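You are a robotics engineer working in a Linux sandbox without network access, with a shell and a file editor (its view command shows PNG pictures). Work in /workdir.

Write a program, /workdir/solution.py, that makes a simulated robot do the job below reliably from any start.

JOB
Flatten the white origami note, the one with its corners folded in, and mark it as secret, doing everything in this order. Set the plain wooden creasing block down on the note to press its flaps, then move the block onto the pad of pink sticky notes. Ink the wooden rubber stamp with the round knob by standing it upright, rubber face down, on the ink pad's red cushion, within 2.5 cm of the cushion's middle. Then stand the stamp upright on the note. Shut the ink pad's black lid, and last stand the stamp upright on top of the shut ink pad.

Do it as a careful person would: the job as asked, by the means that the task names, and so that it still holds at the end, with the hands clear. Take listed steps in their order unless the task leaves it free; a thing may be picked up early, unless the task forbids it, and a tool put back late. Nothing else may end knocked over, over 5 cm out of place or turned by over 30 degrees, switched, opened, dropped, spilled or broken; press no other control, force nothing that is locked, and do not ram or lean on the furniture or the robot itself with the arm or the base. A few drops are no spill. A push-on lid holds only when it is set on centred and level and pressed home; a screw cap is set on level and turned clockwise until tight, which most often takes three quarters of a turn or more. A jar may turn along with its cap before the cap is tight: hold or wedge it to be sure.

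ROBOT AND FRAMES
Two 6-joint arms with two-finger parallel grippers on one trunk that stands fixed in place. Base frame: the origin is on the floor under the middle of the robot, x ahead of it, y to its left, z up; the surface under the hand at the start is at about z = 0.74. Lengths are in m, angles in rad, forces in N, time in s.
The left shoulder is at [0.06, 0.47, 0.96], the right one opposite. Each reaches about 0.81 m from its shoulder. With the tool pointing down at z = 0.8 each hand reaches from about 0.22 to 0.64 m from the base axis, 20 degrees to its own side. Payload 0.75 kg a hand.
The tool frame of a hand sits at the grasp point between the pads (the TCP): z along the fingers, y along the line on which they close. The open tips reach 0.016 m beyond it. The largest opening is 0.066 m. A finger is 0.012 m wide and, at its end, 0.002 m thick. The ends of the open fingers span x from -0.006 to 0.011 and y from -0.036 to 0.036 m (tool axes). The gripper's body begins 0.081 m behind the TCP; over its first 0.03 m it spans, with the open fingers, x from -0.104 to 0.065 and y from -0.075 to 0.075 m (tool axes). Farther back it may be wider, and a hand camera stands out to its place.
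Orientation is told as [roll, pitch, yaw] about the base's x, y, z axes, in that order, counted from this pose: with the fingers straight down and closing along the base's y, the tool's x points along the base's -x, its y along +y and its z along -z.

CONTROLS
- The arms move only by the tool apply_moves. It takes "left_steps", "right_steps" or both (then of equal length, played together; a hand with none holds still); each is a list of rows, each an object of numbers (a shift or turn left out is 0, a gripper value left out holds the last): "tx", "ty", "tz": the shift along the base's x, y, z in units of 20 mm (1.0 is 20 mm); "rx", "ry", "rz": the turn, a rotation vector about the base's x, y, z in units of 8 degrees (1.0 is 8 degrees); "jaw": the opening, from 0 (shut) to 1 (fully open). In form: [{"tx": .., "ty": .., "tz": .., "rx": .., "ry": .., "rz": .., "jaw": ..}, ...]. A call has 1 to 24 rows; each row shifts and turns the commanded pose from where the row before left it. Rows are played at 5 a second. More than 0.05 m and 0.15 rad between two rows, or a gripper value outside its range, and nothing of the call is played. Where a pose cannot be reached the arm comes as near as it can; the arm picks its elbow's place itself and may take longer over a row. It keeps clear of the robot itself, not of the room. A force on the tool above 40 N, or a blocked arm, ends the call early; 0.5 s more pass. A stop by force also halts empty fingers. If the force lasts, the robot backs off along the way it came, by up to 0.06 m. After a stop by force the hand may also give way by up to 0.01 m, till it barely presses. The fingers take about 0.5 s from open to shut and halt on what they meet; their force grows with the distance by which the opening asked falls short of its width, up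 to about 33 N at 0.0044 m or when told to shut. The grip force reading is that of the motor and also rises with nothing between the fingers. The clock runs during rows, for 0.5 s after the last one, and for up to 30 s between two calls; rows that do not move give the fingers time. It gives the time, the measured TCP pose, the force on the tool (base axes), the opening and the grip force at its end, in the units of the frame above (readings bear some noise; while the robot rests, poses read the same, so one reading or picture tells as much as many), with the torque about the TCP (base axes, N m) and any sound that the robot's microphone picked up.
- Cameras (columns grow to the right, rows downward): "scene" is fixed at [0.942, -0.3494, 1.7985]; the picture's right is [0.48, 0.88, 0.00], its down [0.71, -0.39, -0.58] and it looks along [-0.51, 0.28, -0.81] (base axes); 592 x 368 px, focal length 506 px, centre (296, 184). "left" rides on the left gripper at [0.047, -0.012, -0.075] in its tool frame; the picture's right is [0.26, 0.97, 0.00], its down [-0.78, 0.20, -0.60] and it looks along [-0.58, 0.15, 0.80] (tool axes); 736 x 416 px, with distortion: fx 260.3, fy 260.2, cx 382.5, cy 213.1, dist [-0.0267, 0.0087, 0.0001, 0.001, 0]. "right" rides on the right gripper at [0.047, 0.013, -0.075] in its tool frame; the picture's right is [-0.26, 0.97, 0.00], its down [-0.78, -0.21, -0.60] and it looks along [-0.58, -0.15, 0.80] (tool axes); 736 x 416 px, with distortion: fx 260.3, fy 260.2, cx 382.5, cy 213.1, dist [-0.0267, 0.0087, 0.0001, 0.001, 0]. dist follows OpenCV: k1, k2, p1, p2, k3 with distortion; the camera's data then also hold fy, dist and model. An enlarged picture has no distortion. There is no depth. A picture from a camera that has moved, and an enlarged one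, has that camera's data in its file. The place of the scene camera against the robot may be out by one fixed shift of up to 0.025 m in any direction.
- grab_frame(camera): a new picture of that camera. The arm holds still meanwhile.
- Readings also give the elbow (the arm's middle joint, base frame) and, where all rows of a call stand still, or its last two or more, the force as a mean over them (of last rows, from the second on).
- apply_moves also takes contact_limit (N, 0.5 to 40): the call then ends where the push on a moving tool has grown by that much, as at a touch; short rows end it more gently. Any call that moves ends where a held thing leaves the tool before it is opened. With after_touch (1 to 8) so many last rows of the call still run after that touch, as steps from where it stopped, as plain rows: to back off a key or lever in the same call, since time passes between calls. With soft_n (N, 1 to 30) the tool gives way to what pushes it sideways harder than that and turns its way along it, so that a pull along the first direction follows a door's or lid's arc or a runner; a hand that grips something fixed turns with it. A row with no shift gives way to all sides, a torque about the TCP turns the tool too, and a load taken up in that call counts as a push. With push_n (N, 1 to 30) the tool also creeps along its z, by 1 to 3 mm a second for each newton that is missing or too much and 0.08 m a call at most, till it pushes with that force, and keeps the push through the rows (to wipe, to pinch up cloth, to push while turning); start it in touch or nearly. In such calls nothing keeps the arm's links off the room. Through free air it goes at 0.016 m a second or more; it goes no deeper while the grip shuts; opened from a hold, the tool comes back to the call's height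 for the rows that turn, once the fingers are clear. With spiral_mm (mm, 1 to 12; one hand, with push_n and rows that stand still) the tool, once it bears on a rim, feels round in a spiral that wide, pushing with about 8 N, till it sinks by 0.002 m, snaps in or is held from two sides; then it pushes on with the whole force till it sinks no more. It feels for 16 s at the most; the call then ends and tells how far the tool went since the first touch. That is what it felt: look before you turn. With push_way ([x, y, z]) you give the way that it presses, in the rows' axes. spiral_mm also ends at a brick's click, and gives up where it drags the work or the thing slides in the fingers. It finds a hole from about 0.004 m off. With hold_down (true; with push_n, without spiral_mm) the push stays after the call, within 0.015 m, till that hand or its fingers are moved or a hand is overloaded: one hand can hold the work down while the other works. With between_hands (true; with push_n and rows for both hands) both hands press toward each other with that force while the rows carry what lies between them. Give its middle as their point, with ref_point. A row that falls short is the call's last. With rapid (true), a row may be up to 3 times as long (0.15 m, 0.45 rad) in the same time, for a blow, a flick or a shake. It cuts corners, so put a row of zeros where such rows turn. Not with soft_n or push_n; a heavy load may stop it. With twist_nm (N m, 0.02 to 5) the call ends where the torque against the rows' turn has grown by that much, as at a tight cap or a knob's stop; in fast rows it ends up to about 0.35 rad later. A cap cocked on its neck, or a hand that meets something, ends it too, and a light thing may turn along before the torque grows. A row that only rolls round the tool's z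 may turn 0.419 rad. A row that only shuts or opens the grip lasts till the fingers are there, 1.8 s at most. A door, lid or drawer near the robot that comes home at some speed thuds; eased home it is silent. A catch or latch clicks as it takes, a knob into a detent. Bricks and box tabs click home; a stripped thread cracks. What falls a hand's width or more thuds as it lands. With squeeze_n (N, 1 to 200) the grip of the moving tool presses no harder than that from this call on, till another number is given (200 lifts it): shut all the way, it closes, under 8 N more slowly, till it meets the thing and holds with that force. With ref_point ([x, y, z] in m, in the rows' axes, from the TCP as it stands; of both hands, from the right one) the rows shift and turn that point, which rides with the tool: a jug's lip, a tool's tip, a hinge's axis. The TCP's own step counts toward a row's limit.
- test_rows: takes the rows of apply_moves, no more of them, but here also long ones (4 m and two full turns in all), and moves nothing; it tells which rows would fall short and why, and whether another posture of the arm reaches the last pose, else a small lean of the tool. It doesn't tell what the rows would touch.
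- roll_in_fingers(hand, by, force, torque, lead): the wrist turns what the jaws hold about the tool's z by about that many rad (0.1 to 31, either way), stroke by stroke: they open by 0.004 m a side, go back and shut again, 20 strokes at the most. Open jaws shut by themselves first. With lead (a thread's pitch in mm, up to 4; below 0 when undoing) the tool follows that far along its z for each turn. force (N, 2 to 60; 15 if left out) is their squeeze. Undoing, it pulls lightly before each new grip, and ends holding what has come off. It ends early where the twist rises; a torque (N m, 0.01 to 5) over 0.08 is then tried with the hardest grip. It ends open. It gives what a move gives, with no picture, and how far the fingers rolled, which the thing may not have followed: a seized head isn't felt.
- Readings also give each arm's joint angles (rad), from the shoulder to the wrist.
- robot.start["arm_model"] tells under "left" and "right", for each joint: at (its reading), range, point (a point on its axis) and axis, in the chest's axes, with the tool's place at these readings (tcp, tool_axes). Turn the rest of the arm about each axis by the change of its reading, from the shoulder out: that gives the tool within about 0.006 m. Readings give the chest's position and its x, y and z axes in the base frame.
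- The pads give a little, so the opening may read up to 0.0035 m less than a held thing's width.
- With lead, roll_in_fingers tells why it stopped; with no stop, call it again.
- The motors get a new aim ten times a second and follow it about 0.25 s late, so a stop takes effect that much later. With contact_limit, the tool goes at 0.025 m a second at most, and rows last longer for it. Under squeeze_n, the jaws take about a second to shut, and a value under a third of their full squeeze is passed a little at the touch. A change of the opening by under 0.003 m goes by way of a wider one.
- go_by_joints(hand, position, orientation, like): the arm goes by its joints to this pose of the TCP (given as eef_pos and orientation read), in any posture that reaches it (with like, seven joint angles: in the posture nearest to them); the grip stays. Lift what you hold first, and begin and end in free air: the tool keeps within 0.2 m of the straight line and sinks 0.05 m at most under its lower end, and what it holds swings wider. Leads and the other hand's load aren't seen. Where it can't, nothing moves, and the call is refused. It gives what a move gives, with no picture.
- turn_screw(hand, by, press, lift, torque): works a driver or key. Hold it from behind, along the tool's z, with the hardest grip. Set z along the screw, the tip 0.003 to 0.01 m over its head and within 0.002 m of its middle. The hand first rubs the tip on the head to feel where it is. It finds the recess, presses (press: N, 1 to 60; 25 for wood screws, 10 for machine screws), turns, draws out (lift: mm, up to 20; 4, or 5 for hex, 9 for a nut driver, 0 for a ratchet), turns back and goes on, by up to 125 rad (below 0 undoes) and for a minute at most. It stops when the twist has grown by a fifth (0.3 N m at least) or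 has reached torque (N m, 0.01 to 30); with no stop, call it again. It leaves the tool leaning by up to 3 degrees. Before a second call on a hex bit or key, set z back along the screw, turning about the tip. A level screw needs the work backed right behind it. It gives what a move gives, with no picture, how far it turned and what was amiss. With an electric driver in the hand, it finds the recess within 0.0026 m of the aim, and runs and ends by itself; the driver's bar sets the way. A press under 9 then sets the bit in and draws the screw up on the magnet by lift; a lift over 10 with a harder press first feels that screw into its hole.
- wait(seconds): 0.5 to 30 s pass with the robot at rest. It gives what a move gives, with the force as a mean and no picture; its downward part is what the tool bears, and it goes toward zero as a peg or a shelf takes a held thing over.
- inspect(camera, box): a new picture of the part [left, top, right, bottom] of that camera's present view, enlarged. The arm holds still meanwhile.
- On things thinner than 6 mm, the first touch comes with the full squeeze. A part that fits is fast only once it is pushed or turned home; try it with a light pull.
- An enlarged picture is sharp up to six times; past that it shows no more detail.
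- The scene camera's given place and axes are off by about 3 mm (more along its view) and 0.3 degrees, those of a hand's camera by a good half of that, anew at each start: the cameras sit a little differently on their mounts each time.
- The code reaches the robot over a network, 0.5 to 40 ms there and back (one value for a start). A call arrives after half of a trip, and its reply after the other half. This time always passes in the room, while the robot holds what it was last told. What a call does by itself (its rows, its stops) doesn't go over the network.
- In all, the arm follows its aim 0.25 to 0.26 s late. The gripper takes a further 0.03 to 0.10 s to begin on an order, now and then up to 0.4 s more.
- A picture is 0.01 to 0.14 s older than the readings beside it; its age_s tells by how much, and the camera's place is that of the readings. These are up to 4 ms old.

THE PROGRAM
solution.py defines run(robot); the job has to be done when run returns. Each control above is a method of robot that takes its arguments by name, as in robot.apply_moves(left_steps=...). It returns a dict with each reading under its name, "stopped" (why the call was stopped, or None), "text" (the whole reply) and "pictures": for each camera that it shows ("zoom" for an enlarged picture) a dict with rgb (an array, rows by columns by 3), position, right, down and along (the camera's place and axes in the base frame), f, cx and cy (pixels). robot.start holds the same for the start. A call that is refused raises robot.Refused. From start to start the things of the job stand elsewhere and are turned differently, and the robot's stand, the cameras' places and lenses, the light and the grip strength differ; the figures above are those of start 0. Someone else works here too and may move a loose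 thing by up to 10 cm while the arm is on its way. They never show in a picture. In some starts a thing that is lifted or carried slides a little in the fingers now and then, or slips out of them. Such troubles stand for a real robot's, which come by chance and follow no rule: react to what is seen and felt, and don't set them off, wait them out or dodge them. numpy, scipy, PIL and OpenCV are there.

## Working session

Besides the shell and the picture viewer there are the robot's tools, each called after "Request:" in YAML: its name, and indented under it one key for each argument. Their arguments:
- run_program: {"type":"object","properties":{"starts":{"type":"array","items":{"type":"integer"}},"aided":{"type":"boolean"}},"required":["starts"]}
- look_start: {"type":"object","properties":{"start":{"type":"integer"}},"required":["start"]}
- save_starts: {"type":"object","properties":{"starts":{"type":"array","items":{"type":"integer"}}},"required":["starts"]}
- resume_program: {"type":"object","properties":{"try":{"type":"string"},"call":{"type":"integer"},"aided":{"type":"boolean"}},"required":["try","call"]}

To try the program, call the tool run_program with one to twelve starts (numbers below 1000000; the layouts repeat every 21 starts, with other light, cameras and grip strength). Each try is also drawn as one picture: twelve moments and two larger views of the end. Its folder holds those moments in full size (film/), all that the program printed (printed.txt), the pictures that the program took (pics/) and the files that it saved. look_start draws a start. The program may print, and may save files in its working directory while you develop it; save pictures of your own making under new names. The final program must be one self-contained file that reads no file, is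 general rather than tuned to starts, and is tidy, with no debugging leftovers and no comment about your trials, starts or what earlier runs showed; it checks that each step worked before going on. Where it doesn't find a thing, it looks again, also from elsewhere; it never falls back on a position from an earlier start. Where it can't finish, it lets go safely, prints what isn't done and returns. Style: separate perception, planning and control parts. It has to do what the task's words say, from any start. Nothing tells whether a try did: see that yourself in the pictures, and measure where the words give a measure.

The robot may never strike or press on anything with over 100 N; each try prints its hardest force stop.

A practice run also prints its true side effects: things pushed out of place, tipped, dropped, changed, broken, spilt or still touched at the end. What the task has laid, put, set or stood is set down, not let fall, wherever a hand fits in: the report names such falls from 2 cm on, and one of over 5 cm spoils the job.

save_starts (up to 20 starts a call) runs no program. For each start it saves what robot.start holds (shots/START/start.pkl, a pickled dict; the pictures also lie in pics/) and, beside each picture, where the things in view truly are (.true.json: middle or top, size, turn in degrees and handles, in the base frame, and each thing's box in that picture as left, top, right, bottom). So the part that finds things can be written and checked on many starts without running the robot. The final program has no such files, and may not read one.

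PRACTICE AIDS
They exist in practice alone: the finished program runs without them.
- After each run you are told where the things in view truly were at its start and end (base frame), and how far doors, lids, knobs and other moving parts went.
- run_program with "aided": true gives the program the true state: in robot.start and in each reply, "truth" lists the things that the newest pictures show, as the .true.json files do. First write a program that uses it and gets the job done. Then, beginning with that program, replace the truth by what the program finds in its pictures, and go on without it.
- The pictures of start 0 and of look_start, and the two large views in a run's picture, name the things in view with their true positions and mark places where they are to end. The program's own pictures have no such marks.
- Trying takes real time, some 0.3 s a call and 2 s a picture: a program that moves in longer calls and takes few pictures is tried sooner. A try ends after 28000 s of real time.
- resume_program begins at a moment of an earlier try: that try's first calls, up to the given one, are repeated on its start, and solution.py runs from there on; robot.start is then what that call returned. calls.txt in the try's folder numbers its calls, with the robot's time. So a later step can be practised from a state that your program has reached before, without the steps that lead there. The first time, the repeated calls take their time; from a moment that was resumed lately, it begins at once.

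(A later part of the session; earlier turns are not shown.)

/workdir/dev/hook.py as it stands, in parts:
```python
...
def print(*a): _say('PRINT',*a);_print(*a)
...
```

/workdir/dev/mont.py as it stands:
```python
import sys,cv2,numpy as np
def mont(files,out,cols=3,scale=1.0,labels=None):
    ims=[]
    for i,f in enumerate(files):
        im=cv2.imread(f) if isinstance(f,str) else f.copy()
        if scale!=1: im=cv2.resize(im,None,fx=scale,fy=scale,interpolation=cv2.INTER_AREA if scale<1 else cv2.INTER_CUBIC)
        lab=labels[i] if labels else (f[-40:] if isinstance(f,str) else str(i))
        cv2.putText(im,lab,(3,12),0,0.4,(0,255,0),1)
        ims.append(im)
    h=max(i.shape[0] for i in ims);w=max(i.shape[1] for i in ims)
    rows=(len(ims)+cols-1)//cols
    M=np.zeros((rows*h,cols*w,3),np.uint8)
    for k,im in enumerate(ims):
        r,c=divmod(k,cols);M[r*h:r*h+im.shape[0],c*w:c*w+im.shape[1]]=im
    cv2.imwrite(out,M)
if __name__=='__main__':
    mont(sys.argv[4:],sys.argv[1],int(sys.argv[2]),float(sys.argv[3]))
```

Request:
run_program:
  starts: [0,5]
  aided: true

```text
start 0: the program ran to its end; ended at 299 s after 274 calls; force stops 0; side effects: note was pushed out of place; picture: runs/005_start0/film.png
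truly, at the start (base frame, m): creasing block middle [0.469, -0.259, 0.752], turned 123.0 degrees; folded note middle [0.319, -0.135, 0.744], its own corners [[0.331, -0.103, 0.761], [0.314, -0.169, 0.76], [0.292, -0.272, 0.752], [0.362, -0.002, 0.751]], 58% lying open; sticky notes middle [0.4, 0.11, 0.745], turned 53.0 degrees; rubber stamp middle [0.525, -0.189, 0.777], turned -135.0 degrees; ink pad middle [0.53, 0.068, 0.746], turned -11.0 degrees; ink pad lid middle [0.54, 0.117, 0.784], turned to 100.1 degrees (shut 0.0, open 178.0); pencil middle [0.402, -0.417, 0.827], turned -134.0 degrees; colored pencil middle [0.396, -0.422, 0.826], turned -135.0 degrees; colored pencil middle [0.39, -0.428, 0.827], turned -136.0 degrees; pencil pot middle [0.383, -0.409, 0.788], turned -135.0 degrees; eraser middle [0.354, -0.443, 0.749], turned -79.0 degrees; tape spool middle [0.333, -0.491, 0.784], turned -65.0 degrees; tape roll middle [0.332, -0.487, 0.783], turned -65.0 degrees; tape dispenser middle [0.333, -0.49, 0.768], turned -65.0 degrees; pen cap middle [0.286, -0.486, 0.745], turned 157.0 degrees; letter sheet middle [0.668, 0.287, 0.74], its own corners [[0.637, 0.46, 0.74], [0.492, 0.3, 0.74], [0.7, 0.113, 0.74], [0.844, 0.273, 0.74]], 100% lying open
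truly, at the end (base frame, m): creasing block middle [0.401, 0.11, 0.762], turned -113.0 degrees; folded note middle [0.466, -0.185, 0.745], its own corners [[0.483, -0.156, 0.76], [0.457, -0.219, 0.757], [0.418, -0.311, 0.741], [0.529, -0.062, 0.757]], 58% lying open; sticky notes middle [0.403, 0.11, 0.745], turned 53.0 degrees; rubber stamp middle [0.471, -0.169, 0.778], turned 24.0 degrees; ink pad middle [0.529, 0.067, 0.746], turned -11.0 degrees; ink pad lid middle [0.539, 0.116, 0.784], turned to 100.3 degrees (shut 0.0, open 178.0); colored pencil middle [0.39, -0.428, 0.827], turned -136.0 degrees; colored pencil middle [0.396, -0.422, 0.826], turned -135.0 degrees; pencil middle [0.402, -0.417, 0.827], turned -134.0 degrees; pencil pot middle [0.383, -0.409, 0.788], turned -135.0 degrees; tape spool middle [0.333, -0.491, 0.784], turned -65.0 degrees; tape roll middle [0.332, -0.487, 0.783], turned -65.0 degrees; eraser middle [0.354, -0.443, 0.749], turned -79.0 degrees; tape dispenser middle [0.333, -0.49, 0.768], turned -65.0 degrees; pen cap middle [0.286, -0.486, 0.745], turned 157.0 degrees; black pen middle [0.263, -0.54, 0.745], turned 157.0 degrees
truly, parts that move: ink pad lid turns from 0 (shut) to 178 (open) degrees: 100.1 at the start, 100.1 to 100.3 on the way, 100.3 at the end; crayon case lid turns from 0 (shut) to 115 (open) degrees: -0 at the start, -0 to -0 on the way, -0 at the end; hole punch lever turns from 0 (shut) to 27 (open) degrees: -0 at the start, -0 to -0 on the way, -0 at the end
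Stopped, as the folded note is nowhere to be seen. Not done: stand the stamp on the note; shut the ink pad; stand the stamp on the shut ink pad; check that all has stayed in place.

start 5: the program ran to its end; ended at 553 s after 479 calls; force stops 0; side effects: none; picture: runs/005_start5/film.png
truly, at the start (base frame, m): creasing block middle [0.516, -0.265, 0.752], turned -54.0 degrees; folded note middle [0.283, -0.17, 0.744], its own corners [[0.296, -0.138, 0.761], [0.279, -0.204, 0.76], [0.257, -0.308, 0.752], [0.327, -0.037, 0.751]], 58% lying open; sticky notes middle [0.325, 0.089, 0.745], turned -174.0 degrees; rubber stamp middle [0.502, -0.157, 0.777], turned -135.0 degrees; ink pad middle [0.471, -0.013, 0.746], turned -148.0 degrees; ink pad lid middle [0.498, -0.055, 0.784], turned to 100.1 degrees (shut 0.0, open 178.0); pencil middle [0.367, -0.452, 0.827], turned -134.0 degrees; colored pencil middle [0.361, -0.458, 0.826], turned -135.0 degrees; colored pencil middle [0.355, -0.463, 0.827], turned -136.0 degrees; pencil pot middle [0.348, -0.445, 0.788], turned -135.0 degrees; eraser middle [0.319, -0.478, 0.749], turned -79.0 degrees; tape spool middle [0.298, -0.526, 0.784], turned -65.0 degrees; tape roll middle [0.296, -0.522, 0.783], turned -65.0 degrees; tape dispenser middle [0.297, -0.525, 0.768], turned -65.0 degrees; pen cap middle [0.251, -0.521, 0.745], turned 157.0 degrees; letter sheet middle [0.633, 0.251, 0.74], its own corners [[0.601, 0.425, 0.74], [0.457, 0.264, 0.74], [0.664, 0.077, 0.74], [0.809, 0.238, 0.74]], 100% lying open
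truly, at the end (base frame, m): creasing block middle [0.326, 0.092, 0.762], turned 110.0 degrees; folded note middle [0.318, -0.2, 0.744], its own corners [[0.336, -0.17, 0.761], [0.308, -0.233, 0.76], [0.267, -0.33, 0.754], [0.387, -0.078, 0.757]], 59% lying open; sticky notes middle [0.325, 0.089, 0.745], turned -174.0 degrees; rubber stamp middle [0.307, -0.185, 0.777], turned -149.0 degrees; ink pad middle [0.473, -0.011, 0.746], turned -148.0 degrees; ink pad lid middle [0.499, -0.054, 0.784], turned to 100.7 degrees (shut 0.0, open 178.0); pencil middle [0.367, -0.452, 0.827], turned -134.0 degrees; colored pencil middle [0.355, -0.463, 0.827], turned -136.0 degrees; colored pencil middle [0.361, -0.458, 0.826], turned -135.0 degrees; pencil pot middle [0.348, -0.445, 0.788], turned -135.0 degrees; tape spool middle [0.298, -0.526, 0.784], turned -65.0 degrees; tape roll middle [0.296, -0.522, 0.783], turned -65.0 degrees; eraser middle [0.319, -0.478, 0.749], turned -79.0 degrees; tape dispenser middle [0.297, -0.525, 0.768], turned -65.0 degrees; pen cap middle [0.251, -0.521, 0.745], turned 157.0 degrees; black pen middle [0.228, -0.575, 0.745], turned 157.0 degrees
truly, parts that move: ink pad lid turns from 0 (shut) to 178 (open) degrees: 100.1 at the start, 100.1 to 100.7 on the way, 100.7 at the end; crayon case lid turns from 0 (shut) to 115 (open) degrees: -0 at the start, -0 to -0 on the way, -0 at the end; hole punch lever turns from 0 (shut) to 27 (open) degrees: -0 at the start, -0 to -0 on the way, -0 at the end
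Trying again, as the sticky notes is out of reach with this grip.
Trying again, as the folded note is out of sight.
Trying again, as the folded note is out of sight.
Trying again, as the rubber stamp has moved.
Trying again, as the rubber stamp has moved.
Trying again, as the folded note is out of sight.
Trying again, as the folded note is out of sight.
Trying again, as the folded note is out of sight.
Trying again, as the folded note is out of sight.
Stopped, as too many attempts went wrong. Not done: stand the stamp on the note; shut the ink pad; stand the stamp on the shut ink pad; check that all has stayed in place.
```

View /workdir/runs/005_start0/film.png

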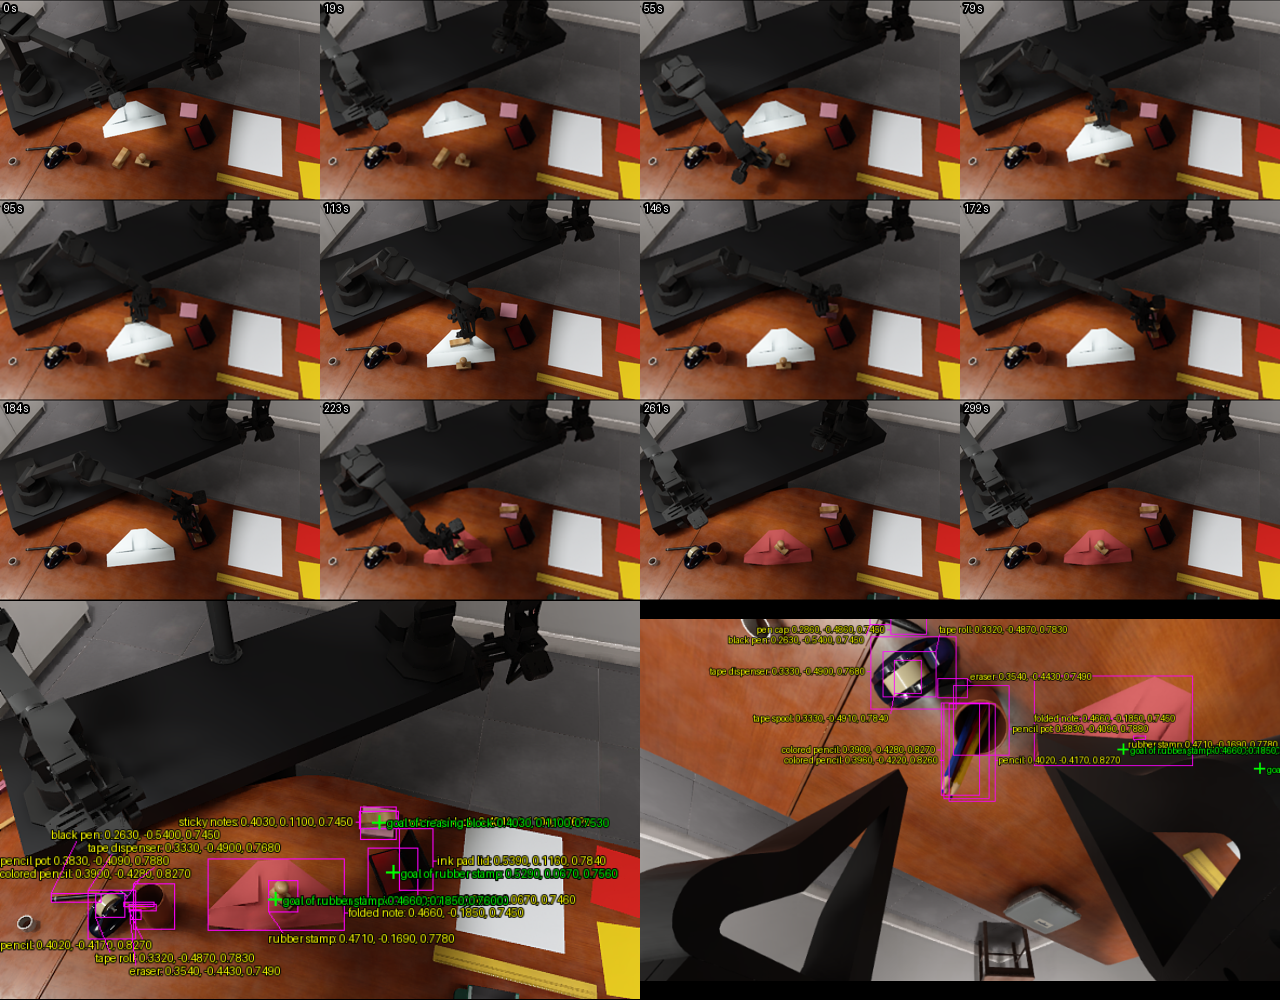

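```bash
cd /workdir && sed 's/, /,/g; s/  */ /g' runs/005_start0/trace.txt | head -150 | cut -c1-260
```

```text
 1.2 c1 p0 jaw l 0.06 -> 60.1 0.1 drift [0.1,-0.4,-0.0]
 2.3 c2 p0 jaw r 0.06 -> 60.1 0.0 drift [0.0,0.0,0.0]
 4.9 c3 p0 mv l by [-46.8,277.4,28.8] miss [-0.8,0.1,-0.6] 0.6 z 259.4 F [12.7,-3.7,0.5] op 60.1
 6.8 c4 p0 mv r by [-8.1,-197.0,11.1] miss [0.0,0.1,-2.3] 0.4 z 257.7 F [13.2,2.8,3.0] op 60.1
 6.8 c6 p2 search_at (2,'sceneZ') note 0.94 (s0.85 f0.89 v0.99) err [-4.3,-9.5,-0.0] yaw -0 lean 0/None 
 6.8 c7 p3 search_at (3,'sceneZ') k pad 0.96 (s0.88 f0.85 v0.99) err [-4.7,-11.4,-0.0] yaw -0 lean 0/0 
 6.8 c8 p4 search_at (4,'sceneZ') notes 1.10 (s1.00 f0.99 v0.99) err [-4.2,-10.5,0.0] yaw 0 lean 0/0 
 6.8 c9 p5 search_at (5,'sceneZ') stamp 1.09 (s1.00 f0.91 v0.99) err [-5.3,-9.3,-0.0] yaw -1 lean 0/0 
 6.8 c10 p6 search_at (6,'sceneZ') block 1.08 (s1.00 f0.88 v0.99) err [-5.3,-9.4,-0.0] yaw 0 lean 0/0 
 13.1 c11 p6 mv l by [146.1,-204.2,-29.7] miss [0.1,-0.5,-0.7] 0.5 z 229.3 F [-17.3,10.7,-4.5] op 60.1
 16.9 c13 p7 mv l by [-315.9,-190.9,0.7] miss [3.0,0.2,0.3] 0.6 z 230.3 F [-5.6,17.9,-4.8] op 60.1
 19.0 c15 p8 mv l by [85.8,148.4,-0.3] miss [-2.3,-0.1,-0.2] 0.6 z 229.8 F [8.2,-12.6,2.3] op 60.1
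 21.4 c17 p9 mv l by [84.2,246.5,30.2] miss [0.9,0.4,-0.6] 0.4 z 259.4 F [-10.3,0.9,-6.4] op 60.1
 24.7 c18 p9 mv r by [187.0,117.8,-27.7] miss [1.1,1.5,1.4] 0.8 z 231.4 F [-20.6,-8.0,-5.6] op 60.1
 29.9 c20 p10 mv r by [-274.4,246.7,-1.4] miss [-0.5,-0.2,0.2] 0.9 z 230.2 F [-8.7,-16.6,-5.5] op 60.1
 32.5 c22 p11 mv r by [59.2,-162.7,-0.2] miss [1.3,-1.3,-1.6] 0.4 z 228.4 F [11.6,11.2,1.3] op 60.1
 32.5 c23 p12 CAL {'left': np.float64(0.853510862310192),'right': np.float64(0.8808421363405053)} {'left': [-1.3,0.7,-0.3,2.8,1.1,2.6],'right': [0.2,0.5,0.3,-1.2,0.8,-0.6]} [7.6,-5.6,-7.4,-1.5,-1.2,1.9] 9s ['err [-5.6,-3.1,-0.0] yaw -0 lean 0/None','err [-3.6,
 32.5 c23 p12 POT [-3.0,-6.0]
 32.5 c24 p13 PLAN creasing block -> folded note right cost 1.2 tilt 20 side 0 
 49.3 c25 p13 mv r by [148.2,-41.8,-104.1] miss [-1.0,1.3,2.7] 0.3 z 122.7 F [3.3,1.1,4.9] op 60.1
 49.3 c26 p14 track (14,'right') block 1.03 (s0.96 f0.75 v0.99) err [-6.9,-2.9,-0.9] yaw -0 lean 0/0 
 51.1 c27 p14 mv r by [-0.6,0.2,-67.6] miss [-0.4,-0.4,0.6] 0.3 z 55.8 F [3.2,0.0,4.7] op 60.1
 51.1 c28 p15 track (15,'right') block 1.03 (s0.95 f0.78 v0.99) err [-7.2,-3.7,-1.5] yaw -0 lean 0/0 
 52.9 c29 p15 mv r by [0.1,-0.3,-36.2] miss [-2.7,0.1,-2.0] 0.7 z 17.6 F [-4.0,-2.3,4.9] op 60.1
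 53.8 c30 p15 mv r by [2.7,-0.1,2.0] miss [3.1,0.4,0.1] 0.5 z 19.7 F [-3.5,-0.8,-7.4] op 60.1
 54.8 c31 p15 mv r by [-3.1,-0.4,-0.1] miss [-1.5,-0.6,-1.3] 0.4 z 18.3 F [14.2,4.7,-9.3] op 60.1
 55.7 c32 p15 mv r by [1.5,0.6,1.3] miss [-0.3,0.2,0.3] 0.1 z 19.9 F [-3.5,-0.5,-7.6] op 60.1
 55.7 c33 p16 track (16,'right') block 1.00 (s0.93 f0.68 v0.99) err [-6.8,-3.6,-1.1] yaw -0 lean 0/0 
 55.7 c34 p17 track (17,'right') block 1.03 (s0.96 f0.66 v0.99) err [-6.9,-3.6,-1.0] yaw -0 lean 1/0 
 58.5 c35 p17 jaw r 0 -> 28.6 31.1 drift [2.2,1.5,3.8]
 60.2 c36 p17 mv r by [-1.5,-1.5,37.6] miss [-2.1,-1.1,-6.0] 0.5 z 55.3 F [-1.9,-0.2,-8.7] op 28.6
 60.2 c37 p18 find_in_hand (18,'right') block 1.04 (s0.99 f0.86 v0.60) err [-6.6,-3.1,0.9] yaw 0 lean 5/7 d [-0.5,1.4,2.2] [3.0,-2.0,0.8] 
 67.7 c39 p18 mv r by [-142.9,129.6,7.9] miss [-0.1,-3.8,4.1] 1.0 z 67.3 F [-10.7,-15.8,1.4] op 28.2
 67.7 c40 p19 find_in_hand (19,'right') block 1.02 (s0.96 f0.97 v0.61) err [-2.5,-5.2,1.4] yaw -0 lean 7/6 d [0.5,2.3,2.1] [7.0,0.7,2.9] 
 67.7 c41 p20 track (20,'right') note 0.80 (s0.93 f0.88 v0.36) err [-4.3,-4.9,-0.1] yaw -0 lean 0/None 
 69.6 c42 p20 mv r by [4.2,2.6,-2.6] miss [0.5,0.3,-0.8] 0.4 z 63.9 F [-12.1,-15.0,1.0] op 28.2
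 71.4 c43 p20 mv r by [-0.5,-0.3,-32.3] miss [-0.2,-0.3,0.3] 0.2 z 31.9 F [3.2,3.1,3.2] op 28.2
 72.5 c44 p20 mv r by [0.2,0.3,-4.0] miss [-2.1,-1.3,-0.6] 0.6 z 27.2 F [-4.3,-7.5,5.0] op 28.2
 73.7 c45 p20 mv r by [2.1,1.3,-4.0] miss [1.1,1.9,0.8] 0.7 z 24.0 F [-9.9,-11.7,4.2] op 28.2
 74.8 c46 p20 mv r by [-1.1,-1.9,-4.0] miss [1.8,1.9,2.6] 0.8 z 22.6 F [4.4,7.6,8.7] op 28.2
 76.0 c47 p20 mv r by [-1.8,-1.9,-4.0] miss [1.0,1.2,3.8] 0.6 z 22.4 F [6.7,7.5,10.3] op 28.2
 76.0 c47 p20 borne at [1.0,1.2,-3.1]
 79.0 c48 p20 jaw r 0.06 -> 60.1 0.0 drift [-0.1,-0.4,-0.2]
 80.7 c49 p20 mv r by [0.0,-0.0,97.7] miss [-2.2,-2.6,-8.9] 1.5 z 111.1 F [-0.7,-1.4,-8.3] op 60.1
 82.2 c51 p21 track (21,'right') block 0.96 (s0.87 f0.84 v0.99) err [-2.8,-5.0,-0.3] yaw -0 lean 0/0 
 82.2 c52 p22 track (22,'right') note 0.04 (s0.08 f0.20 v0.55) err [-121.0,14.6,-0.0] yaw -12 lean 0/None UNSURE
 82.2 c54 p24 track (24,'sceneZ') note 0.13 (s0.11 f0.38 v0.83) err [-84.6,21.7,-0.1] yaw 13 lean 0/None UNSURE
 82.2 c55 p25 search_at (25,'sceneZ') note 1.07 (s0.99 f0.98 v0.84) err [-5.1,-4.0,0.0] yaw -0 lean 0/None 
 82.2 c55 p25 track (22,'right') note 1.04 (s0.98 f0.96 v0.54) err [-5.0,-5.5,0.7] yaw -0 lean 0/None 
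 82.2 c56 p26 PLAN creasing block -> folded note right cost 0.7 tilt 20 side 0 
 87.3 c57 p26 mv r by [-2.2,3.4,8.1] miss [-0.4,-0.4,-0.5] 0.6 z 119.5 F [11.2,15.5,-3.4] op 60.1
 87.3 c58 p27 track (27,'right') block 0.93 (s0.86 f0.77 v0.99) err [-3.5,-4.8,-1.0] yaw -1 lean 1/0 
 89.0 c59 p27 mv r by [-0.5,0.7,-64.6] miss [1.4,-0.2,4.2] 0.4 z 59.1 F [1.9,3.6,4.7] op 60.1
 90.0 c60 p27 mv r by [-1.4,0.2,-4.2] miss [-0.4,-1.4,-1.1] 0.6 z 53.8 F [-3.8,-5.7,4.7] op 60.1
 90.0 c61 p28 track (28,'right') block 0.95 (s0.87 f0.82 v0.99) err [-4.3,-5.6,-1.2] yaw -1 lean 1/0 
 91.8 c62 p28 mv r by [-0.4,0.6,-34.1] miss [-0.9,1.6,0.6] 0.4 z 20.3 F [2.5,3.2,4.6] op 60.1
 91.8 c63 p29 track (29,'right') block 0.92 (s0.85 f0.70 v0.99) err [-3.8,-5.8,-0.9] yaw -1 lean 1/0 
 92.8 c64 p29 mv r by [1.3,-1.8,-0.3] miss [0.2,-0.5,-0.7] 0.2 z 19.3 F [-4.7,-6.6,3.9] op 60.1
 92.8 c65 p30 track (30,'right') block 0.89 (s0.82 f0.69 v0.99) err [-4.2,-5.6,-0.9] yaw -1 lean 1/0 
 95.3 c66 p30 jaw r 0 -> 30.4 32.9 drift [0.5,-0.9,0.1]
 97.3 c67 p30 mv r by [-1.1,1.7,41.9] miss [-1.2,0.5,-3.8] 0.6 z 57.5 F [-0.6,-2.0,-9.3] op 29.3
 97.3 c68 p31 find_in_hand (31,'right') block 1.02 (s0.98 f0.81 v0.60) err [-3.1,-4.7,1.1] yaw 0 lean 6/8 d [-1.5,2.1,-0.0] [5.3,-0.5,1.0] 
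 99.4 c69 p31 mv r by [111.6,-31.2,3.8] miss [1.2,0.6,2.7] 0.7 z 64.0 F [-17.6,-15.1,1.5] op 29.3
 99.4 c70 p32 find_in_hand (32,'right') block 1.06 (s1.00 f0.98 v0.61) err [-4.1,-5.1,-1.4] yaw -0 lean 4/2 d [0.1,0.6,0.3] [2.9,0.7,2.2] 
 99.4 c71 p33 track (33,'right') note 0.80 (s0.94 f0.77 v0.36) err [-4.6,-5.5,0.3] yaw -1 lean 0/None 
 101.2 c72 p33 mv r by [-0.0,-0.6,-2.6] miss [0.5,-0.5,0.7] 0.4 z 62.1 F [-17.3,-14.0,1.6] op 29.3
 103.0 c73 p33 mv r by [-0.5,0.5,-34.3] miss [-0.7,-0.3,-0.8] 0.4 z 27.1 F [4.1,2.0,3.4] op 29.3
 104.1 c74 p33 mv r by [0.7,0.3,-4.0] miss [-1.8,1.3,0.2] 0.3 z 23.3 F [-15.4,-15.3,4.9] op 29.3
 105.3 c75 p33 mv r by [1.8,-1.3,-4.0] miss [3.4,0.1,2.3] 0.8 z 21.6 F [-5.4,-4.5,4.1] op 29.3
 106.4 c76 p33 mv r by [-3.4,-0.1,-4.0] miss [0.2,-0.9,1.2] 0.2 z 18.9 F [15.7,12.3,9.1] op 29.3
 107.5 c77 p33 mv r by [-0.2,0.9,-4.0] miss [0.6,-0.4,4.4] 0.1 z 19.2 F [-17.3,-17.1,13.0] op 29.3
 107.5 c77 p33 borne at [0.6,-0.4,-2.6]
 109.5 c78 p33 jaw r 0.06 -> 59.6 0.0 drift [-4.6,3.8,-3.2]
 111.4 c79 p33 mv r by [0.0,-0.0,103.9] miss [0.5,-0.8,-8.3] 0.4 z 111.7 F [-1.8,-1.8,-8.5] op 60.5
 113.0 c81 p34 track (34,'right') block 1.09 (s1.00 f0.96 v0.99) err [-3.0,-4.7,-0.7] yaw -0 lean 0/0 
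 113.0 c82 p35 track (35,'right') note 0.43 (s0.44 f0.38 v0.60) err [-53.4,12.0,0.3] yaw 1 lean 0/None UNSURE
 113.0 c84 p37 track (37,'sceneZ') note 0.76 (s0.70 f0.82 v0.77) err [-6.2,-3.4,0.3] yaw -1 lean 0/None 
 113.0 c84 p37 track (35,'right') note 1.04 (s0.99 f0.91 v0.56) err [-3.9,-5.5,-0.2] yaw -1 lean 0/None 
 113.0 c87 p40 track (40,'sceneZ') stamp 1.07 (s0.99 f0.87 v0.99) err [-5.2,-3.5,-0.0] yaw -0 lean 0/0 
 113.0 c87 p40 PLAN creasing block -> sticky notes right cost 2.2 tilt 30 side 0 
 121.6 c88 p40 mv r by [5.4,-4.6,7.7] miss [1.7,-1.6,0.9] 1.1 z 120.9 F [15.2,6.5,-4.2] op 60.5
 121.6 c89 p41 track (41,'right') block 1.05 (s1.00 f0.98 v0.48) err [-4.6,-9.1,-1.2] yaw -1 lean 0/0 
 123.3 c90 p41 mv r by [-3.4,-2.7,-66.5] miss [-2.3,0.7,3.3] 0.5 z 57.8 F [3.1,1.1,5.6] op 60.5
 124.2 c91 p41 mv r by [2.3,-0.7,-3.3] miss [3.7,-2.1,-0.7] 0.8 z 53.8 F [-10.7,-5.6,4.0] op 60.5
 125.2 c92 p41 mv r by [-3.7,2.1,0.7] miss [-1.9,0.4,-1.6] 0.5 z 52.8 F [4.1,1.3,-9.1] op 60.5
 126.1 c93 p41 mv r by [1.9,-0.4,1.6] miss [0.5,-1.0,-0.6] 0.1 z 53.9 F [10.8,6.3,-7.4] op 60.5
 126.1 c94 p42 track (42,'right') block 1.08 (s1.00 f0.95 v0.79) err [-4.4,-8.0,-2.5] yaw -1 lean 0/0 
 128.2 c95 p42 mv r by [-0.4,2.1,-35.7] miss [-0.7,0.9,2.0] 0.2 z 20.2 F [-8.8,-7.2,6.4] op 60.5
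 129.1 c96 p42 mv r by [0.7,-0.9,-2.0] miss [0.8,-1.9,-0.3] 0.3 z 18.0 F [-9.4,-3.7,6.0] op 60.5
 130.1 c97 p42 mv r by [-0.8,1.9,0.3] miss [-0.8,1.4,0.1] 0.3 z 18.3 F [-9.3,-6.2,4.5] op 60.5
 130.1 c98 p43 track (43,'right') block 1.05 (s0.97 f0.79 v0.99) err [-4.5,-8.1,-2.7] yaw -0 lean 0/0 
 130.1 c99 p44 track (44,'right') block 1.06 (s0.98 f0.80 v0.99) err [-4.5,-8.0,-2.8] yaw -0 lean 0/0 
 132.2 c100 p44 jaw r 0 -> 31.2 31.8 drift [2.8,1.5,1.6]
 134.1 c101 p44 mv r by [-1.9,-2.9,40.9] miss [-2.3,-1.1,-4.7] 0.4 z 56.1 F [11.2,7.5,-9.8] op 30.8
 134.1 c102 p45 find_in_hand (45,'right') block 1.03 (s0.97 f0.89 v0.72) err [-4.2,-8.3,-1.2] yaw -1 lean 4/6 d [1.9,1.4,0.9] [3.3,-0.4,-2.6] 
 138.4 c103 p45 mv r by [-31.7,276.9,6.2] miss [-0.6,2.2,1.8] 1.2 z 64.1 F [-14.7,-23.2,2.4] op 30.4
 138.4 c104 p46 find_in_hand (46,'right') block 1.04 (s0.98 f0.82 v0.73) err [-3.2,-5.6,-4.8] yaw 0 lean 2/3 d [-0.5,0.5,2.3] [0.9,-0.2,-1.3] 
 138.4 c105 p47 track (47,'right') notes 1.01 (s0.98 f0.71 v0.44) err [-4.5,-7.3,-2.5] yaw -1 lean 0/0 
 139.9 c106 p47 mv r by [0.2,-8.4,-0.1] miss [1.5,-2.2,-7.5] 0.8 z 56.5 F [13.9,21.1,-8.9] op 30.4
 141.1 c107 p47 mv r by [-1.5,2.2,7.5] miss [-1.5,0.3,-0.5] 0.3 z 63.5 F [15.0,21.4,-7.1] op 30.4
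 142.6 c108 p47 mv r by [1.5,-0.3,-26.0] miss [1.4,1.1,9.8] 0.7 z 47.3 F [-14.0,-19.3,4.0] op 29.9
 143.8 c109 p47 mv r by [-1.4,-1.1,-9.8] miss [1.0,1.5,1.2] 0.7 z 38.8 F [-10.3,-13.2,3.6] op 29.9
 144.7 c110 p47 mv r by [-1.0,-1.5,-1.2] miss [-0.8,0.6,-0.6] 0.2 z 36.9 F [-10.4,-16.9,3.5] op 29.9
 145.9 c111 p47 mv r by [0.8,-0.6,-4.0] miss [1.5,-0.5,1.8] 0.2 z 34.7 F [0.3,1.5,4.7] op 29.9
 147.0 c112 p47 mv r by [-1.5,0.5,-4.0] miss [0.7,-1.7,-0.3] 0.3 z 30.4 F [-0.5,-4.0,5.8] op 29.9
 148.2 c113 p47 mv r by [-0.7,1.7,-4.0] miss [-0.1,2.3,4.3] 0.5 z 30.7 F [-12.1,-19.3,8.6] op 29.9
 148.2 c113 p47 borne at [-0.1,2.3,-0.8]
 150.3 c114 p47 jaw r 0.06 -> 59.8 0.1 drift [-0.9,0.7,-5.2]
 152.1 c115 p47 mv r by [-0.0,-0.0,94.5] miss [-2.9,-0.4,-9.5] 1.3 z 110.5 F [-0.3,-1.4,-8.7] op 59.8
 153.6 c117 p48 track (48,'right') block 1.04 (s1.00 f0.89 v0.42) err [-5.6,-8.1,-2.7] yaw -1 lean 0/0 
 153.6 c118 p49 track (49,'right') notes 1.04 (s0.99 f0.96 v0.45) err [-5.6,-7.9,-2.1] yaw -1 lean 0/0 
 153.6 c119 p50 PLAN rubber stamp -> ink pad right cost 2.4 tilt 41 side -12 
 158.0 c120 p50 mv r by [145.0,-298.4,7.4] miss [3.1,-5.0,6.6] 1.8 z 126.6 F [-1.3,-1.0,3.0] op 59.8
 158.0 c121 p51 track (51,'right') stamp 0.06 (s1.00 f0.88 v0.16) err [-11.2,1.7,-0.2] yaw 0 lean 0/0 UNSURE
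 158.0 c123 p53 track (53,'sceneZ') stamp 1.03 (s0.97 f0.85 v0.80) err [-5.3,-3.3,-0.0] yaw 1 lean 0/0 
 158.0 c123 p53 track (51,'right') stamp 0.06 (s1.00 f0.88 v0.16) err [-11.2,1.6,-0.3] yaw 1 lean 0/0 UNSURE
 159.4 c124 p53 mv r by [-3.1,5.1,-35.6] miss [-0.4,0.6,1.9] 0.2 z 92.9 F [3.0,3.3,5.4] op 59.8
 159.4 c125 p54 track (54,'right') stamp 1.02 (s0.97 f0.87 v0.52) err [-9.8,-0.6,-2.8] yaw 0 lean 0/0 
 161.5 c126 p54 mv r by [-4.0,2.1,-39.7] miss [-1.3,-0.7,-1.2] 0.1 z 51.9 F [0.4,0.2,5.0] op 59.8
 161.5 c127 p55 track (55,'right') stamp 1.05 (s0.98 f0.73 v0.96) err [-9.2,-1.2,-4.4] yaw 1 lean 0/0 
 161.5 c128 p56 track (56,'right') stamp 1.06 (s0.98 f0.74 v0.98) err [-9.0,-1.4,-4.6] yaw 1 lean 0/0 
 164.0 c129 p56 jaw r 0 -> 25.3 33.0 drift [-1.3,0.2,-3.2]
 166.2 c130 p56 mv r by [3.5,-0.5,48.8] miss [3.0,-0.2,-3.2] 0.6 z 94.3 F [-0.7,0.7,-8.2] op 25.3
 166.2 c131 p57 find_in_hand (57,'right') stamp 1.03 (s0.97 f0.78 v0.78) err [-6.7,-1.7,-4.1] yaw -1 lean 0/1 d [-4.2,-0.6,0.2] [0.2,-0.3,1.1] 
 172.9 c133 p57 mv r by [-12.1,254.7,-2.9] miss [-1.9,3.3,4.9] 1.5 z 96.3 F [-18.0,-19.5,3.0] op 25.3
 172.9 c134 p58 find_in_hand (58,'right') stamp 1.01 (s0.96 f0.71 v0.78) err [-6.7,-5.1,-4.2] yaw -1 lean 2/2 d [0.6,0.5,-0.4] [-1.0,-0.8,-0.2] 
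 172.9 c135 p59 track (59,'right') k pad 0.34 (s0.83 f0.57 v0.25) err [-6.0,1.0,-0.5] yaw -4 lean 0/0 UNSURE
 172.9 c137 p61 track (61,'sceneZ') k pad 1.02 (s0.96 f0.94 v0.66) err [-3.0,-3.8,-0.0] yaw -0 lean 0/0 
 172.9 c137 p61 track (59,'right') k pad 0.33 (s0.81 f0.58 v0.25) err [-5.9,0.7,-0.4] yaw -4 lean 0/0 UNSURE
 174.5 c138 p61 mv r by [3.3,-3.6,-4.7] miss [-0.7,-0.0,-2.6] 0.2 z 89.0 F [-1.9,-2.5,5.3] op 25.3
 175.8 c139 p61 mv r by [0.7,0.0,-16.4] miss [0.2,-0.9,1.4] 0.1 z 73.9 F [-2.6,-1.4,5.0] op 25.3
 177.0 c140 p61 mv r by [-0.2,0.9,-4.0] miss [2.2,1.7,1.8] 0.5 z 71.7 F [-19.6,-23.0,3.7] op 25.3
 178.1 c141 p61 mv r by [-2.2,-1.7,-4.0] miss [-2.5,-0.1,-4.6] 0.6 z 63.1 F [20.3,21.3,-5.6] op 25.3
 179.3 c142 p61 mv r by [2.5,0.1,-4.0] miss [2.8,-1.2,4.6] 0.6 z 63.7 F [-17.4,-18.8,4.8] op 25.3
 179.3 c142 p61 borne at [2.8,-1.2,-2.8]
 181.0 c143 p61 jaw r 0.06 -> 59.8 0.1 drift [1.6,1.2,1.6]
 182.3 c144 p61 mv r by [0.0,0.0,54.7] miss [-2.2,-2.6,-10.0] 1.3 z 110.0 F [-0.7,-0.2,-8.9] op 59.8
 183.9 c146 p62 track (62,'right') stamp 1.03 (s0.98 f0.80 v0.57) err [-7.2,-9.6,-1.7] yaw -0 lean 0/0 
 183.9 c147 p63 track (63,'right') k pad 0.69 (s0.68 f0.41 v0.40) err [-5.3,-4.0,-2.6] yaw -2 lean 0/0 UNSURE
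 183.9 c149 p65 track (65,'sceneZ') k pad 1.04 (s0.98 f0.94 v0.63) err [-2.9,-3.8,-0.0] yaw -0 lean 0/0 
 183.9 c149 p65 track (63,'right') k pad 0.69 (s0.68 f0.41 v0.40) err [-5.2,-3.9,-2.6] yaw -2 lean 0/0 UNSURE
 183.9 c150 p66 PLAN rubber stamp -> folded note right cost 2.0 tilt 40 side 0 
 186.2 c151 p66 mv r by [0.2,0.3,9.8] miss [-0.7,0.8,-0.4] 0.3 z 119.6 F [2.0,4.0,-8.2] op 59.8
 186.2 c152 p67 track (67,'right') stamp 1.01 (s0.97 f0.80 v0.49) err [-7.1,-8.1,-2.6] yaw 2 lean 0/0 
 187.2 c153 p67 mv r by [0.9,0.8,-18.2] miss [1.8,1.4,11.4] 1.2 z 112.8 F [-9.3,-9.6,4.2] op 59.8
 188.2 c154 p67 mv r by [-1.8,-1.4,-11.4] miss [-1.3,-1.0,-5.8] 0.5 z 95.6 F [3.8,6.2,6.2] op 59.8
 189.1 c155 p67 mv r by [1.3,1.0,5.8] miss [0.2,0.5,2.1] 0.2 z 103.5 F [-5.9,-5.5,-7.1] op 59.8
 190.1 c156 p67 mv r by [-0.2,-0.5,-2.1] miss [-0.3,-0.4,-3.9] 0.1 z 97.5 F [20.8,23.4,-3.4] op 59.8
 190.1 c157 p68 track (68,'right') stamp 1.03 (s0.99 f0.79 v0.59) err [-6.4,-7.7,-4.0] yaw 2 lean 0/0 
 191.9 c158 p68 mv r by [1.1,0.8,-32.5] miss [0.9,3.3,9.8] 0.9 z 74.7 F [3.6,2.5,4.6] op 59.8
```

```bash
cd /workdir && ls runs/005_start0/pics | head -8; ls runs/005_start0/film; P=runs/005_start0/pics; python3 dev/mont.py dev/v/m1.png 3 0.85 $P/020_*.png $P/021_*.png $P/025_*.png $P/029_*.png $P/033_*.png $P/034_*.png $P/037_*.png $P/043_*.png $P/045_*.png
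python3 - <<'E'
import pickle
for s in (0,5):
  D=pickle.load(open(f'/workdir/runs/005_start{s}/log.pkl','rb'));last=None
  for e in D['log']:
    if e['kind']=='call': ck=e['reply'].get('clock',None) or ck
    if e['kind']=='shot':
        t=e['truth']['folded note']
        k=(t['centre'],t['own_corners'][:2],t['top_z'])
        if k!=last: print(s,e['id'],ck,k,t['lies_open'],e['truth']['creasing block']['centre']);last=k
E
```

```text
000_left.json
000_left.png
000_right.json
000_right.png
000_scene.json
000_scene.png
006_scene.json
006_scene.png
00_0s.png
01_19s.png
02_55s.png
03_79s.png
04_95s.png
05_113s.png
06_146s.png
07_172s.png
08_184s.png
09_223s.png
10_261s.png
11_299s.png
0 1 6.8 ([0.319, -0.135, 0.744], [[0.331, -0.103, 0.761], [0.314, -0.169, 0.76]], 0.761) 0.58 [0.469, -0.259, 0.752]
0 21 82.2 ([0.427, -0.161, 0.743], [[0.44, -0.13, 0.755], [0.425, -0.195, 0.755]], 0.755) 0.59 [0.322, -0.133, 0.752]
0 31 97.3 ([0.427, -0.161, 0.743], [[0.44, -0.13, 0.756], [0.425, -0.195, 0.756]], 0.756) 0.59 [0.32, -0.132, 0.789]
0 34 113.0 ([0.47, -0.173, 0.742], [[0.489, -0.146, 0.74], [0.464, -0.206, 0.74]], 0.751) 0.58 [0.436, -0.16, 0.752]
0 45 134.1 ([0.468, -0.173, 0.743], [[0.485, -0.144, 0.756], [0.46, -0.206, 0.755]], 0.756) 0.58 [0.433, -0.162, 0.789]
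0 76 225.9 ([0.466, -0.185, 0.745], [[0.483, -0.156, 0.76], [0.457, -0.219, 0.757]], 0.768) 0.58 [0.401, 0.11, 0.762]
5 1 7.2 ([0.283, -0.17, 0.744], [[0.296, -0.138, 0.761], [0.279, -0.204, 0.76]], 0.761) 0.58 [0.516, -0.265, 0.752]
5 24 80.5 ([0.283, -0.169, 0.741], [[0.297, -0.139, 0.74], [0.282, -0.203, 0.74]], 0.744) 0.58 [0.293, -0.17, 0.753]
5 31 102.2 ([0.29, -0.17, 0.744], [[0.303, -0.138, 0.761], [0.286, -0.204, 0.76]], 0.761) 0.58 [0.294, -0.177, 0.794]
5 32 112.2 ([0.298, -0.171, 0.741], [[0.313, -0.142, 0.74], [0.295, -0.204, 0.74]], 0.744) 0.58 [0.299, -0.17, 0.753]
5 41 131.1 ([0.299, -0.172, 0.744], [[0.313, -0.14, 0.761], [0.294, -0.206, 0.76]], 0.761) 0.58 [0.3, -0.173, 0.793]
5 68 213.9 ([0.308, -0.167, 0.743], [[0.322, -0.135, 0.761], [0.303, -0.201, 0.761]], 0.761) 0.58 [0.326, 0.092, 0.762]
5 131 282.4 ([0.31, -0.166, 0.744], [[0.324, -0.134, 0.761], [0.293, -0.207, 0.786]], 0.786) 0.58 [0.326, 0.092, 0.762]
5 132 289.6 ([0.311, -0.166, 0.744], [[0.324, -0.134, 0.761], [0.306, -0.2, 0.76]], 0.761) 0.58 [0.326, 0.092, 0.762]
5 138 308.3 ([0.306, -0.177, 0.743], [[0.323, -0.147, 0.761], [0.297, -0.211, 0.76]], 0.761) 0.58 [0.326, 0.092, 0.762]
5 150 320.3 ([0.325, -0.17, 0.744], [[0.344, -0.14, 0.761], [0.3, -0.21, 0.791]], 0.791) 0.58 [0.326, 0.092, 0.762]
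5 151 327.5 ([0.326, -0.169, 0.744], [[0.344, -0.14, 0.761], [0.316, -0.203, 0.76]], 0.761) 0.58 [0.326, 0.092, 0.762]
5 157 348.6 ([0.328, -0.17, 0.743], [[0.346, -0.14, 0.761], [0.321, -0.202, 0.741]], 0.761) 0.58 [0.326, 0.092, 0.762]
5 192 389.3 ([0.327, -0.17, 0.744], [[0.345, -0.14, 0.761], [0.318, -0.203, 0.76]], 0.761) 0.59 [0.326, 0.092, 0.762]
5 199 419.2 ([0.321, -0.19, 0.743], [[0.341, -0.162, 0.761], [0.312, -0.222, 0.742]], 0.761) 0.58 [0.326, 0.092, 0.762]
5 211 435.6 ([0.321, -0.191, 0.744], [[0.341, -0.162, 0.761], [0.31, -0.223, 0.76]], 0.761) 0.58 [0.326, 0.092, 0.762]
5 217 463.5 ([0.317, -0.196, 0.744], [[0.337, -0.167, 0.761], [0.306, -0.229, 0.76]], 0.761) 0.58 [0.326, 0.092, 0.762]
5 229 475.5 ([0.319, -0.196, 0.744], [[0.338, -0.167, 0.761], [0.309, -0.229, 0.76]], 0.761) 0.59 [0.326, 0.092, 0.762]
5 235 503.3 ([0.318, -0.208, 0.744], [[0.339, -0.166, 0.75], [0.308, -0.241, 0.76]], 0.769) 0.58 [0.326, 0.092, 0.762]
5 251 519.3 ([0.32, -0.197, 0.744], [[0.339, -0.169, 0.759], [0.31, -0.23, 0.76]], 0.76) 0.58 [0.326, 0.092, 0.762][ WARN:0@0.020] global loadsave.cpp:275 findDecoder imread_('runs/005_start0/pics/020_*.png'): can't open/read file: check file path/integrity
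Traceback (most recent call last):
  File "/workdir/dev/mont.py", line 17, in <module>
    mont(sys.argv[4:],sys.argv[1],int(sys.argv[2]),float(sys.argv[3]))
    ~~~~^^^^^^^^^^^^^^^^^^^^^^^^^^^^^^^^^^^^^^^^^^^^^^^^^^^^^^^^^^^^^^
  File "/workdir/dev/mont.py", line 6, in mont
    if scale!=1: im=cv2.resize(im,None,fx=scale,fy=scale,interpolation=cv2.INTER_AREA if scale<1 else cv2.INTER_CUBIC)
                    ~~~~~~~~~~^^^^^^^^^^^^^^^^^^^^^^^^^^^^^^^^^^^^^^^^^^^^^^^^^^^^^^^^^^^^^^^^^^^^^^^^^^^^^^^^^^^^^^^^
cv2.error: OpenCV(4.12.0) /io/opencv/modules/imgproc/src/resize.cpp:4208: error: (-215:Assertion failed) !ssize.empty() in function 'resize'
```

View /workdir/dev/v/m1.png

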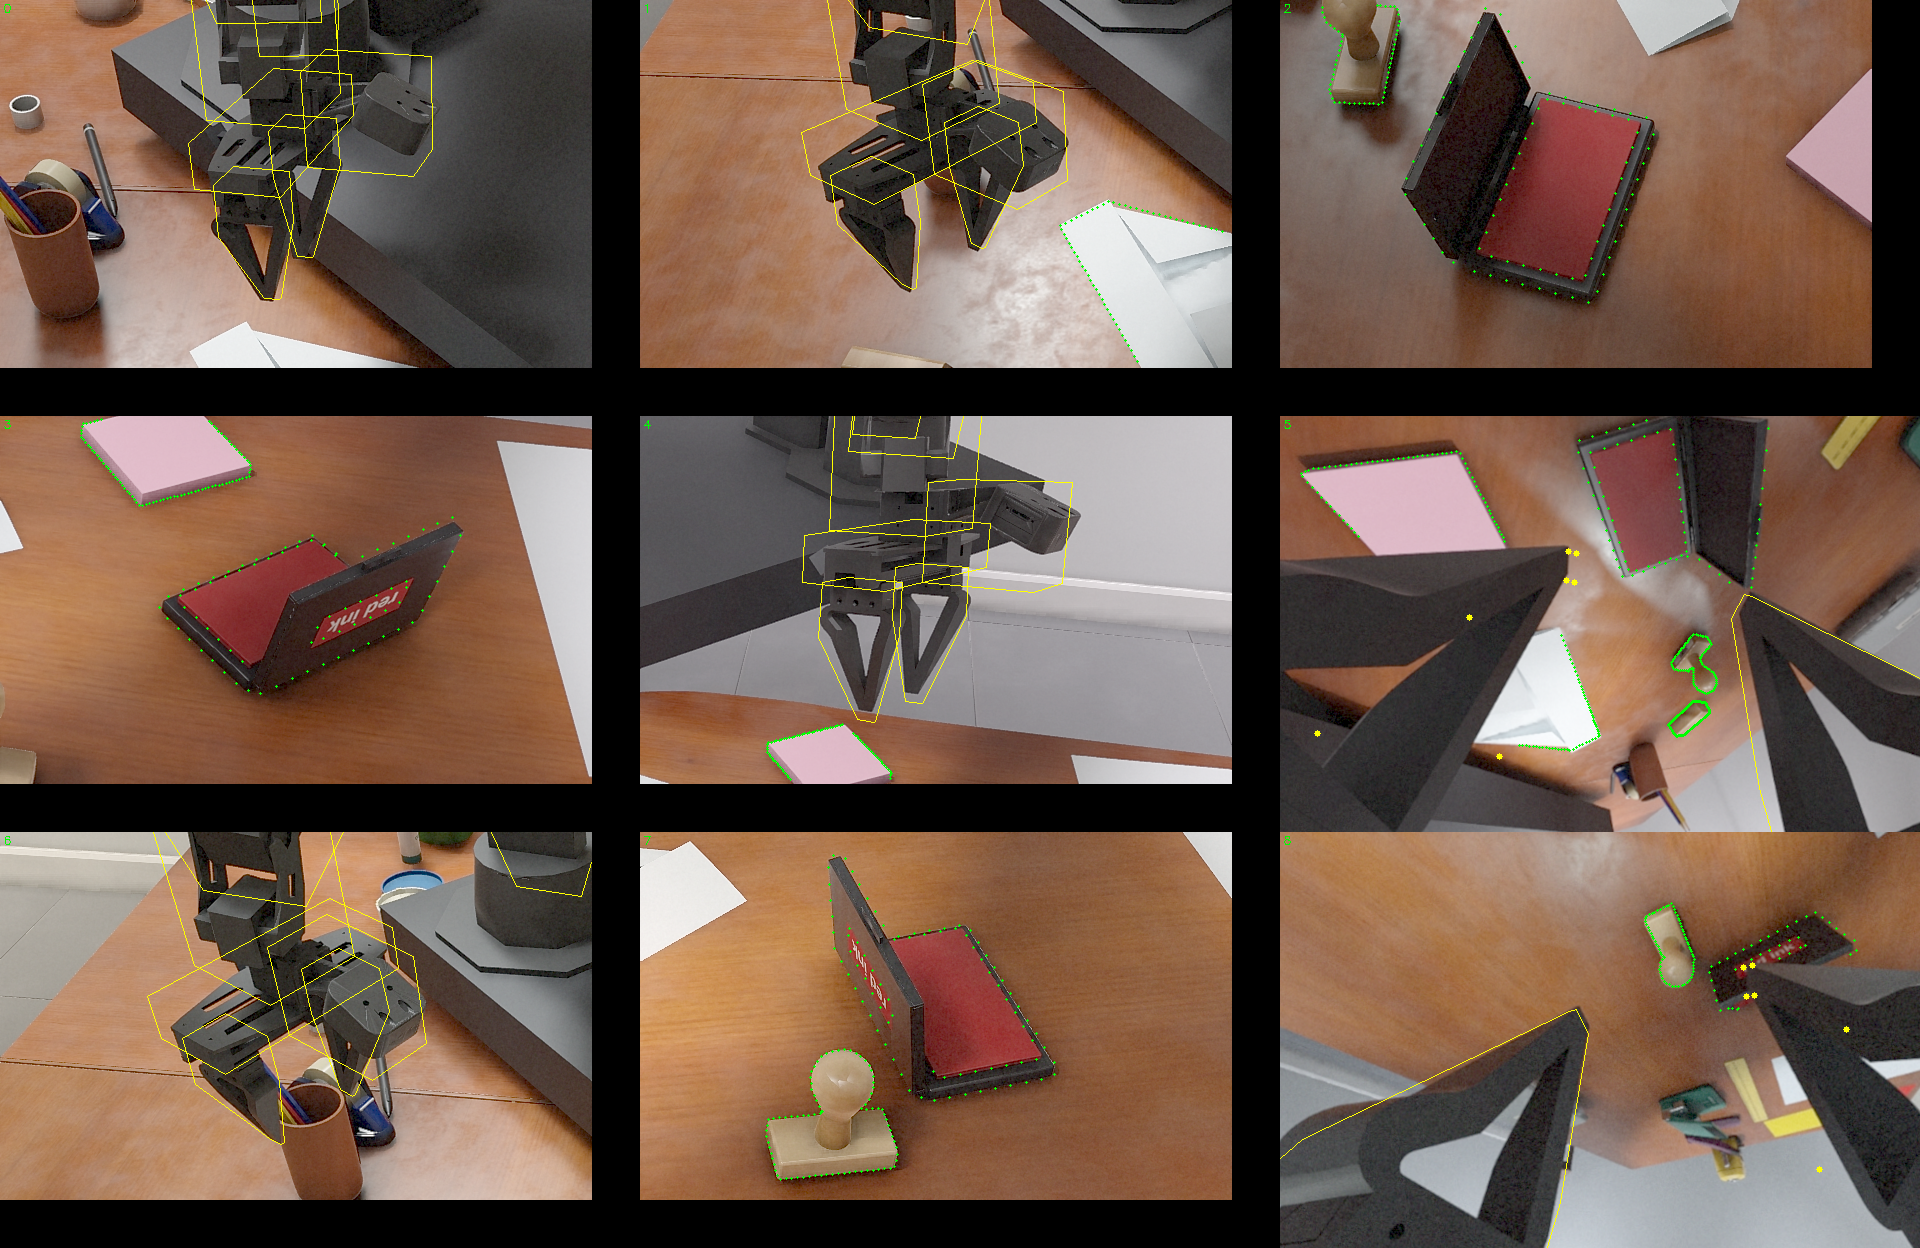

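```bash
cd /workdir && cat > dev/pics.py <<'E'
import sys,glob,os
sys.path.insert(0,'/workdir/dev')
from mont import mont
def files(run):
    f=[x for x in glob.glob(f'/workdir/runs/{run}/pics/*.png') if not os.path.basename(x).startswith('000_')]
    return [None]+sorted(f,key=lambda x:int(os.path.basename(x).split('_')[0]))
if __name__=='__main__':
    fs=[];ls=[]
    for a in sys.argv[3:]:
        if not a.isdigit(): run=a;F=files(run);print(run,len(F)-1);continue
        fs.append(F[int(a)]);ls.append(f'{run} p{a}')
    mont(fs,'/workdir/dev/v/m1.png',int(sys.argv[1]),float(sys.argv[2]),ls)
E
python3 dev/pics.py 3 0.7 005_start0 20 21 25 33 34 37 005_start5 23 24 131; tail -1 runs/005_start0/trace.txt; tail -1 runs/005_start5/trace.txt
```

```text
005_start0 152
005_start5 259
 299.1 c274 p152 END cpu 75
 553.1 c479 p259 END cpu 116
```

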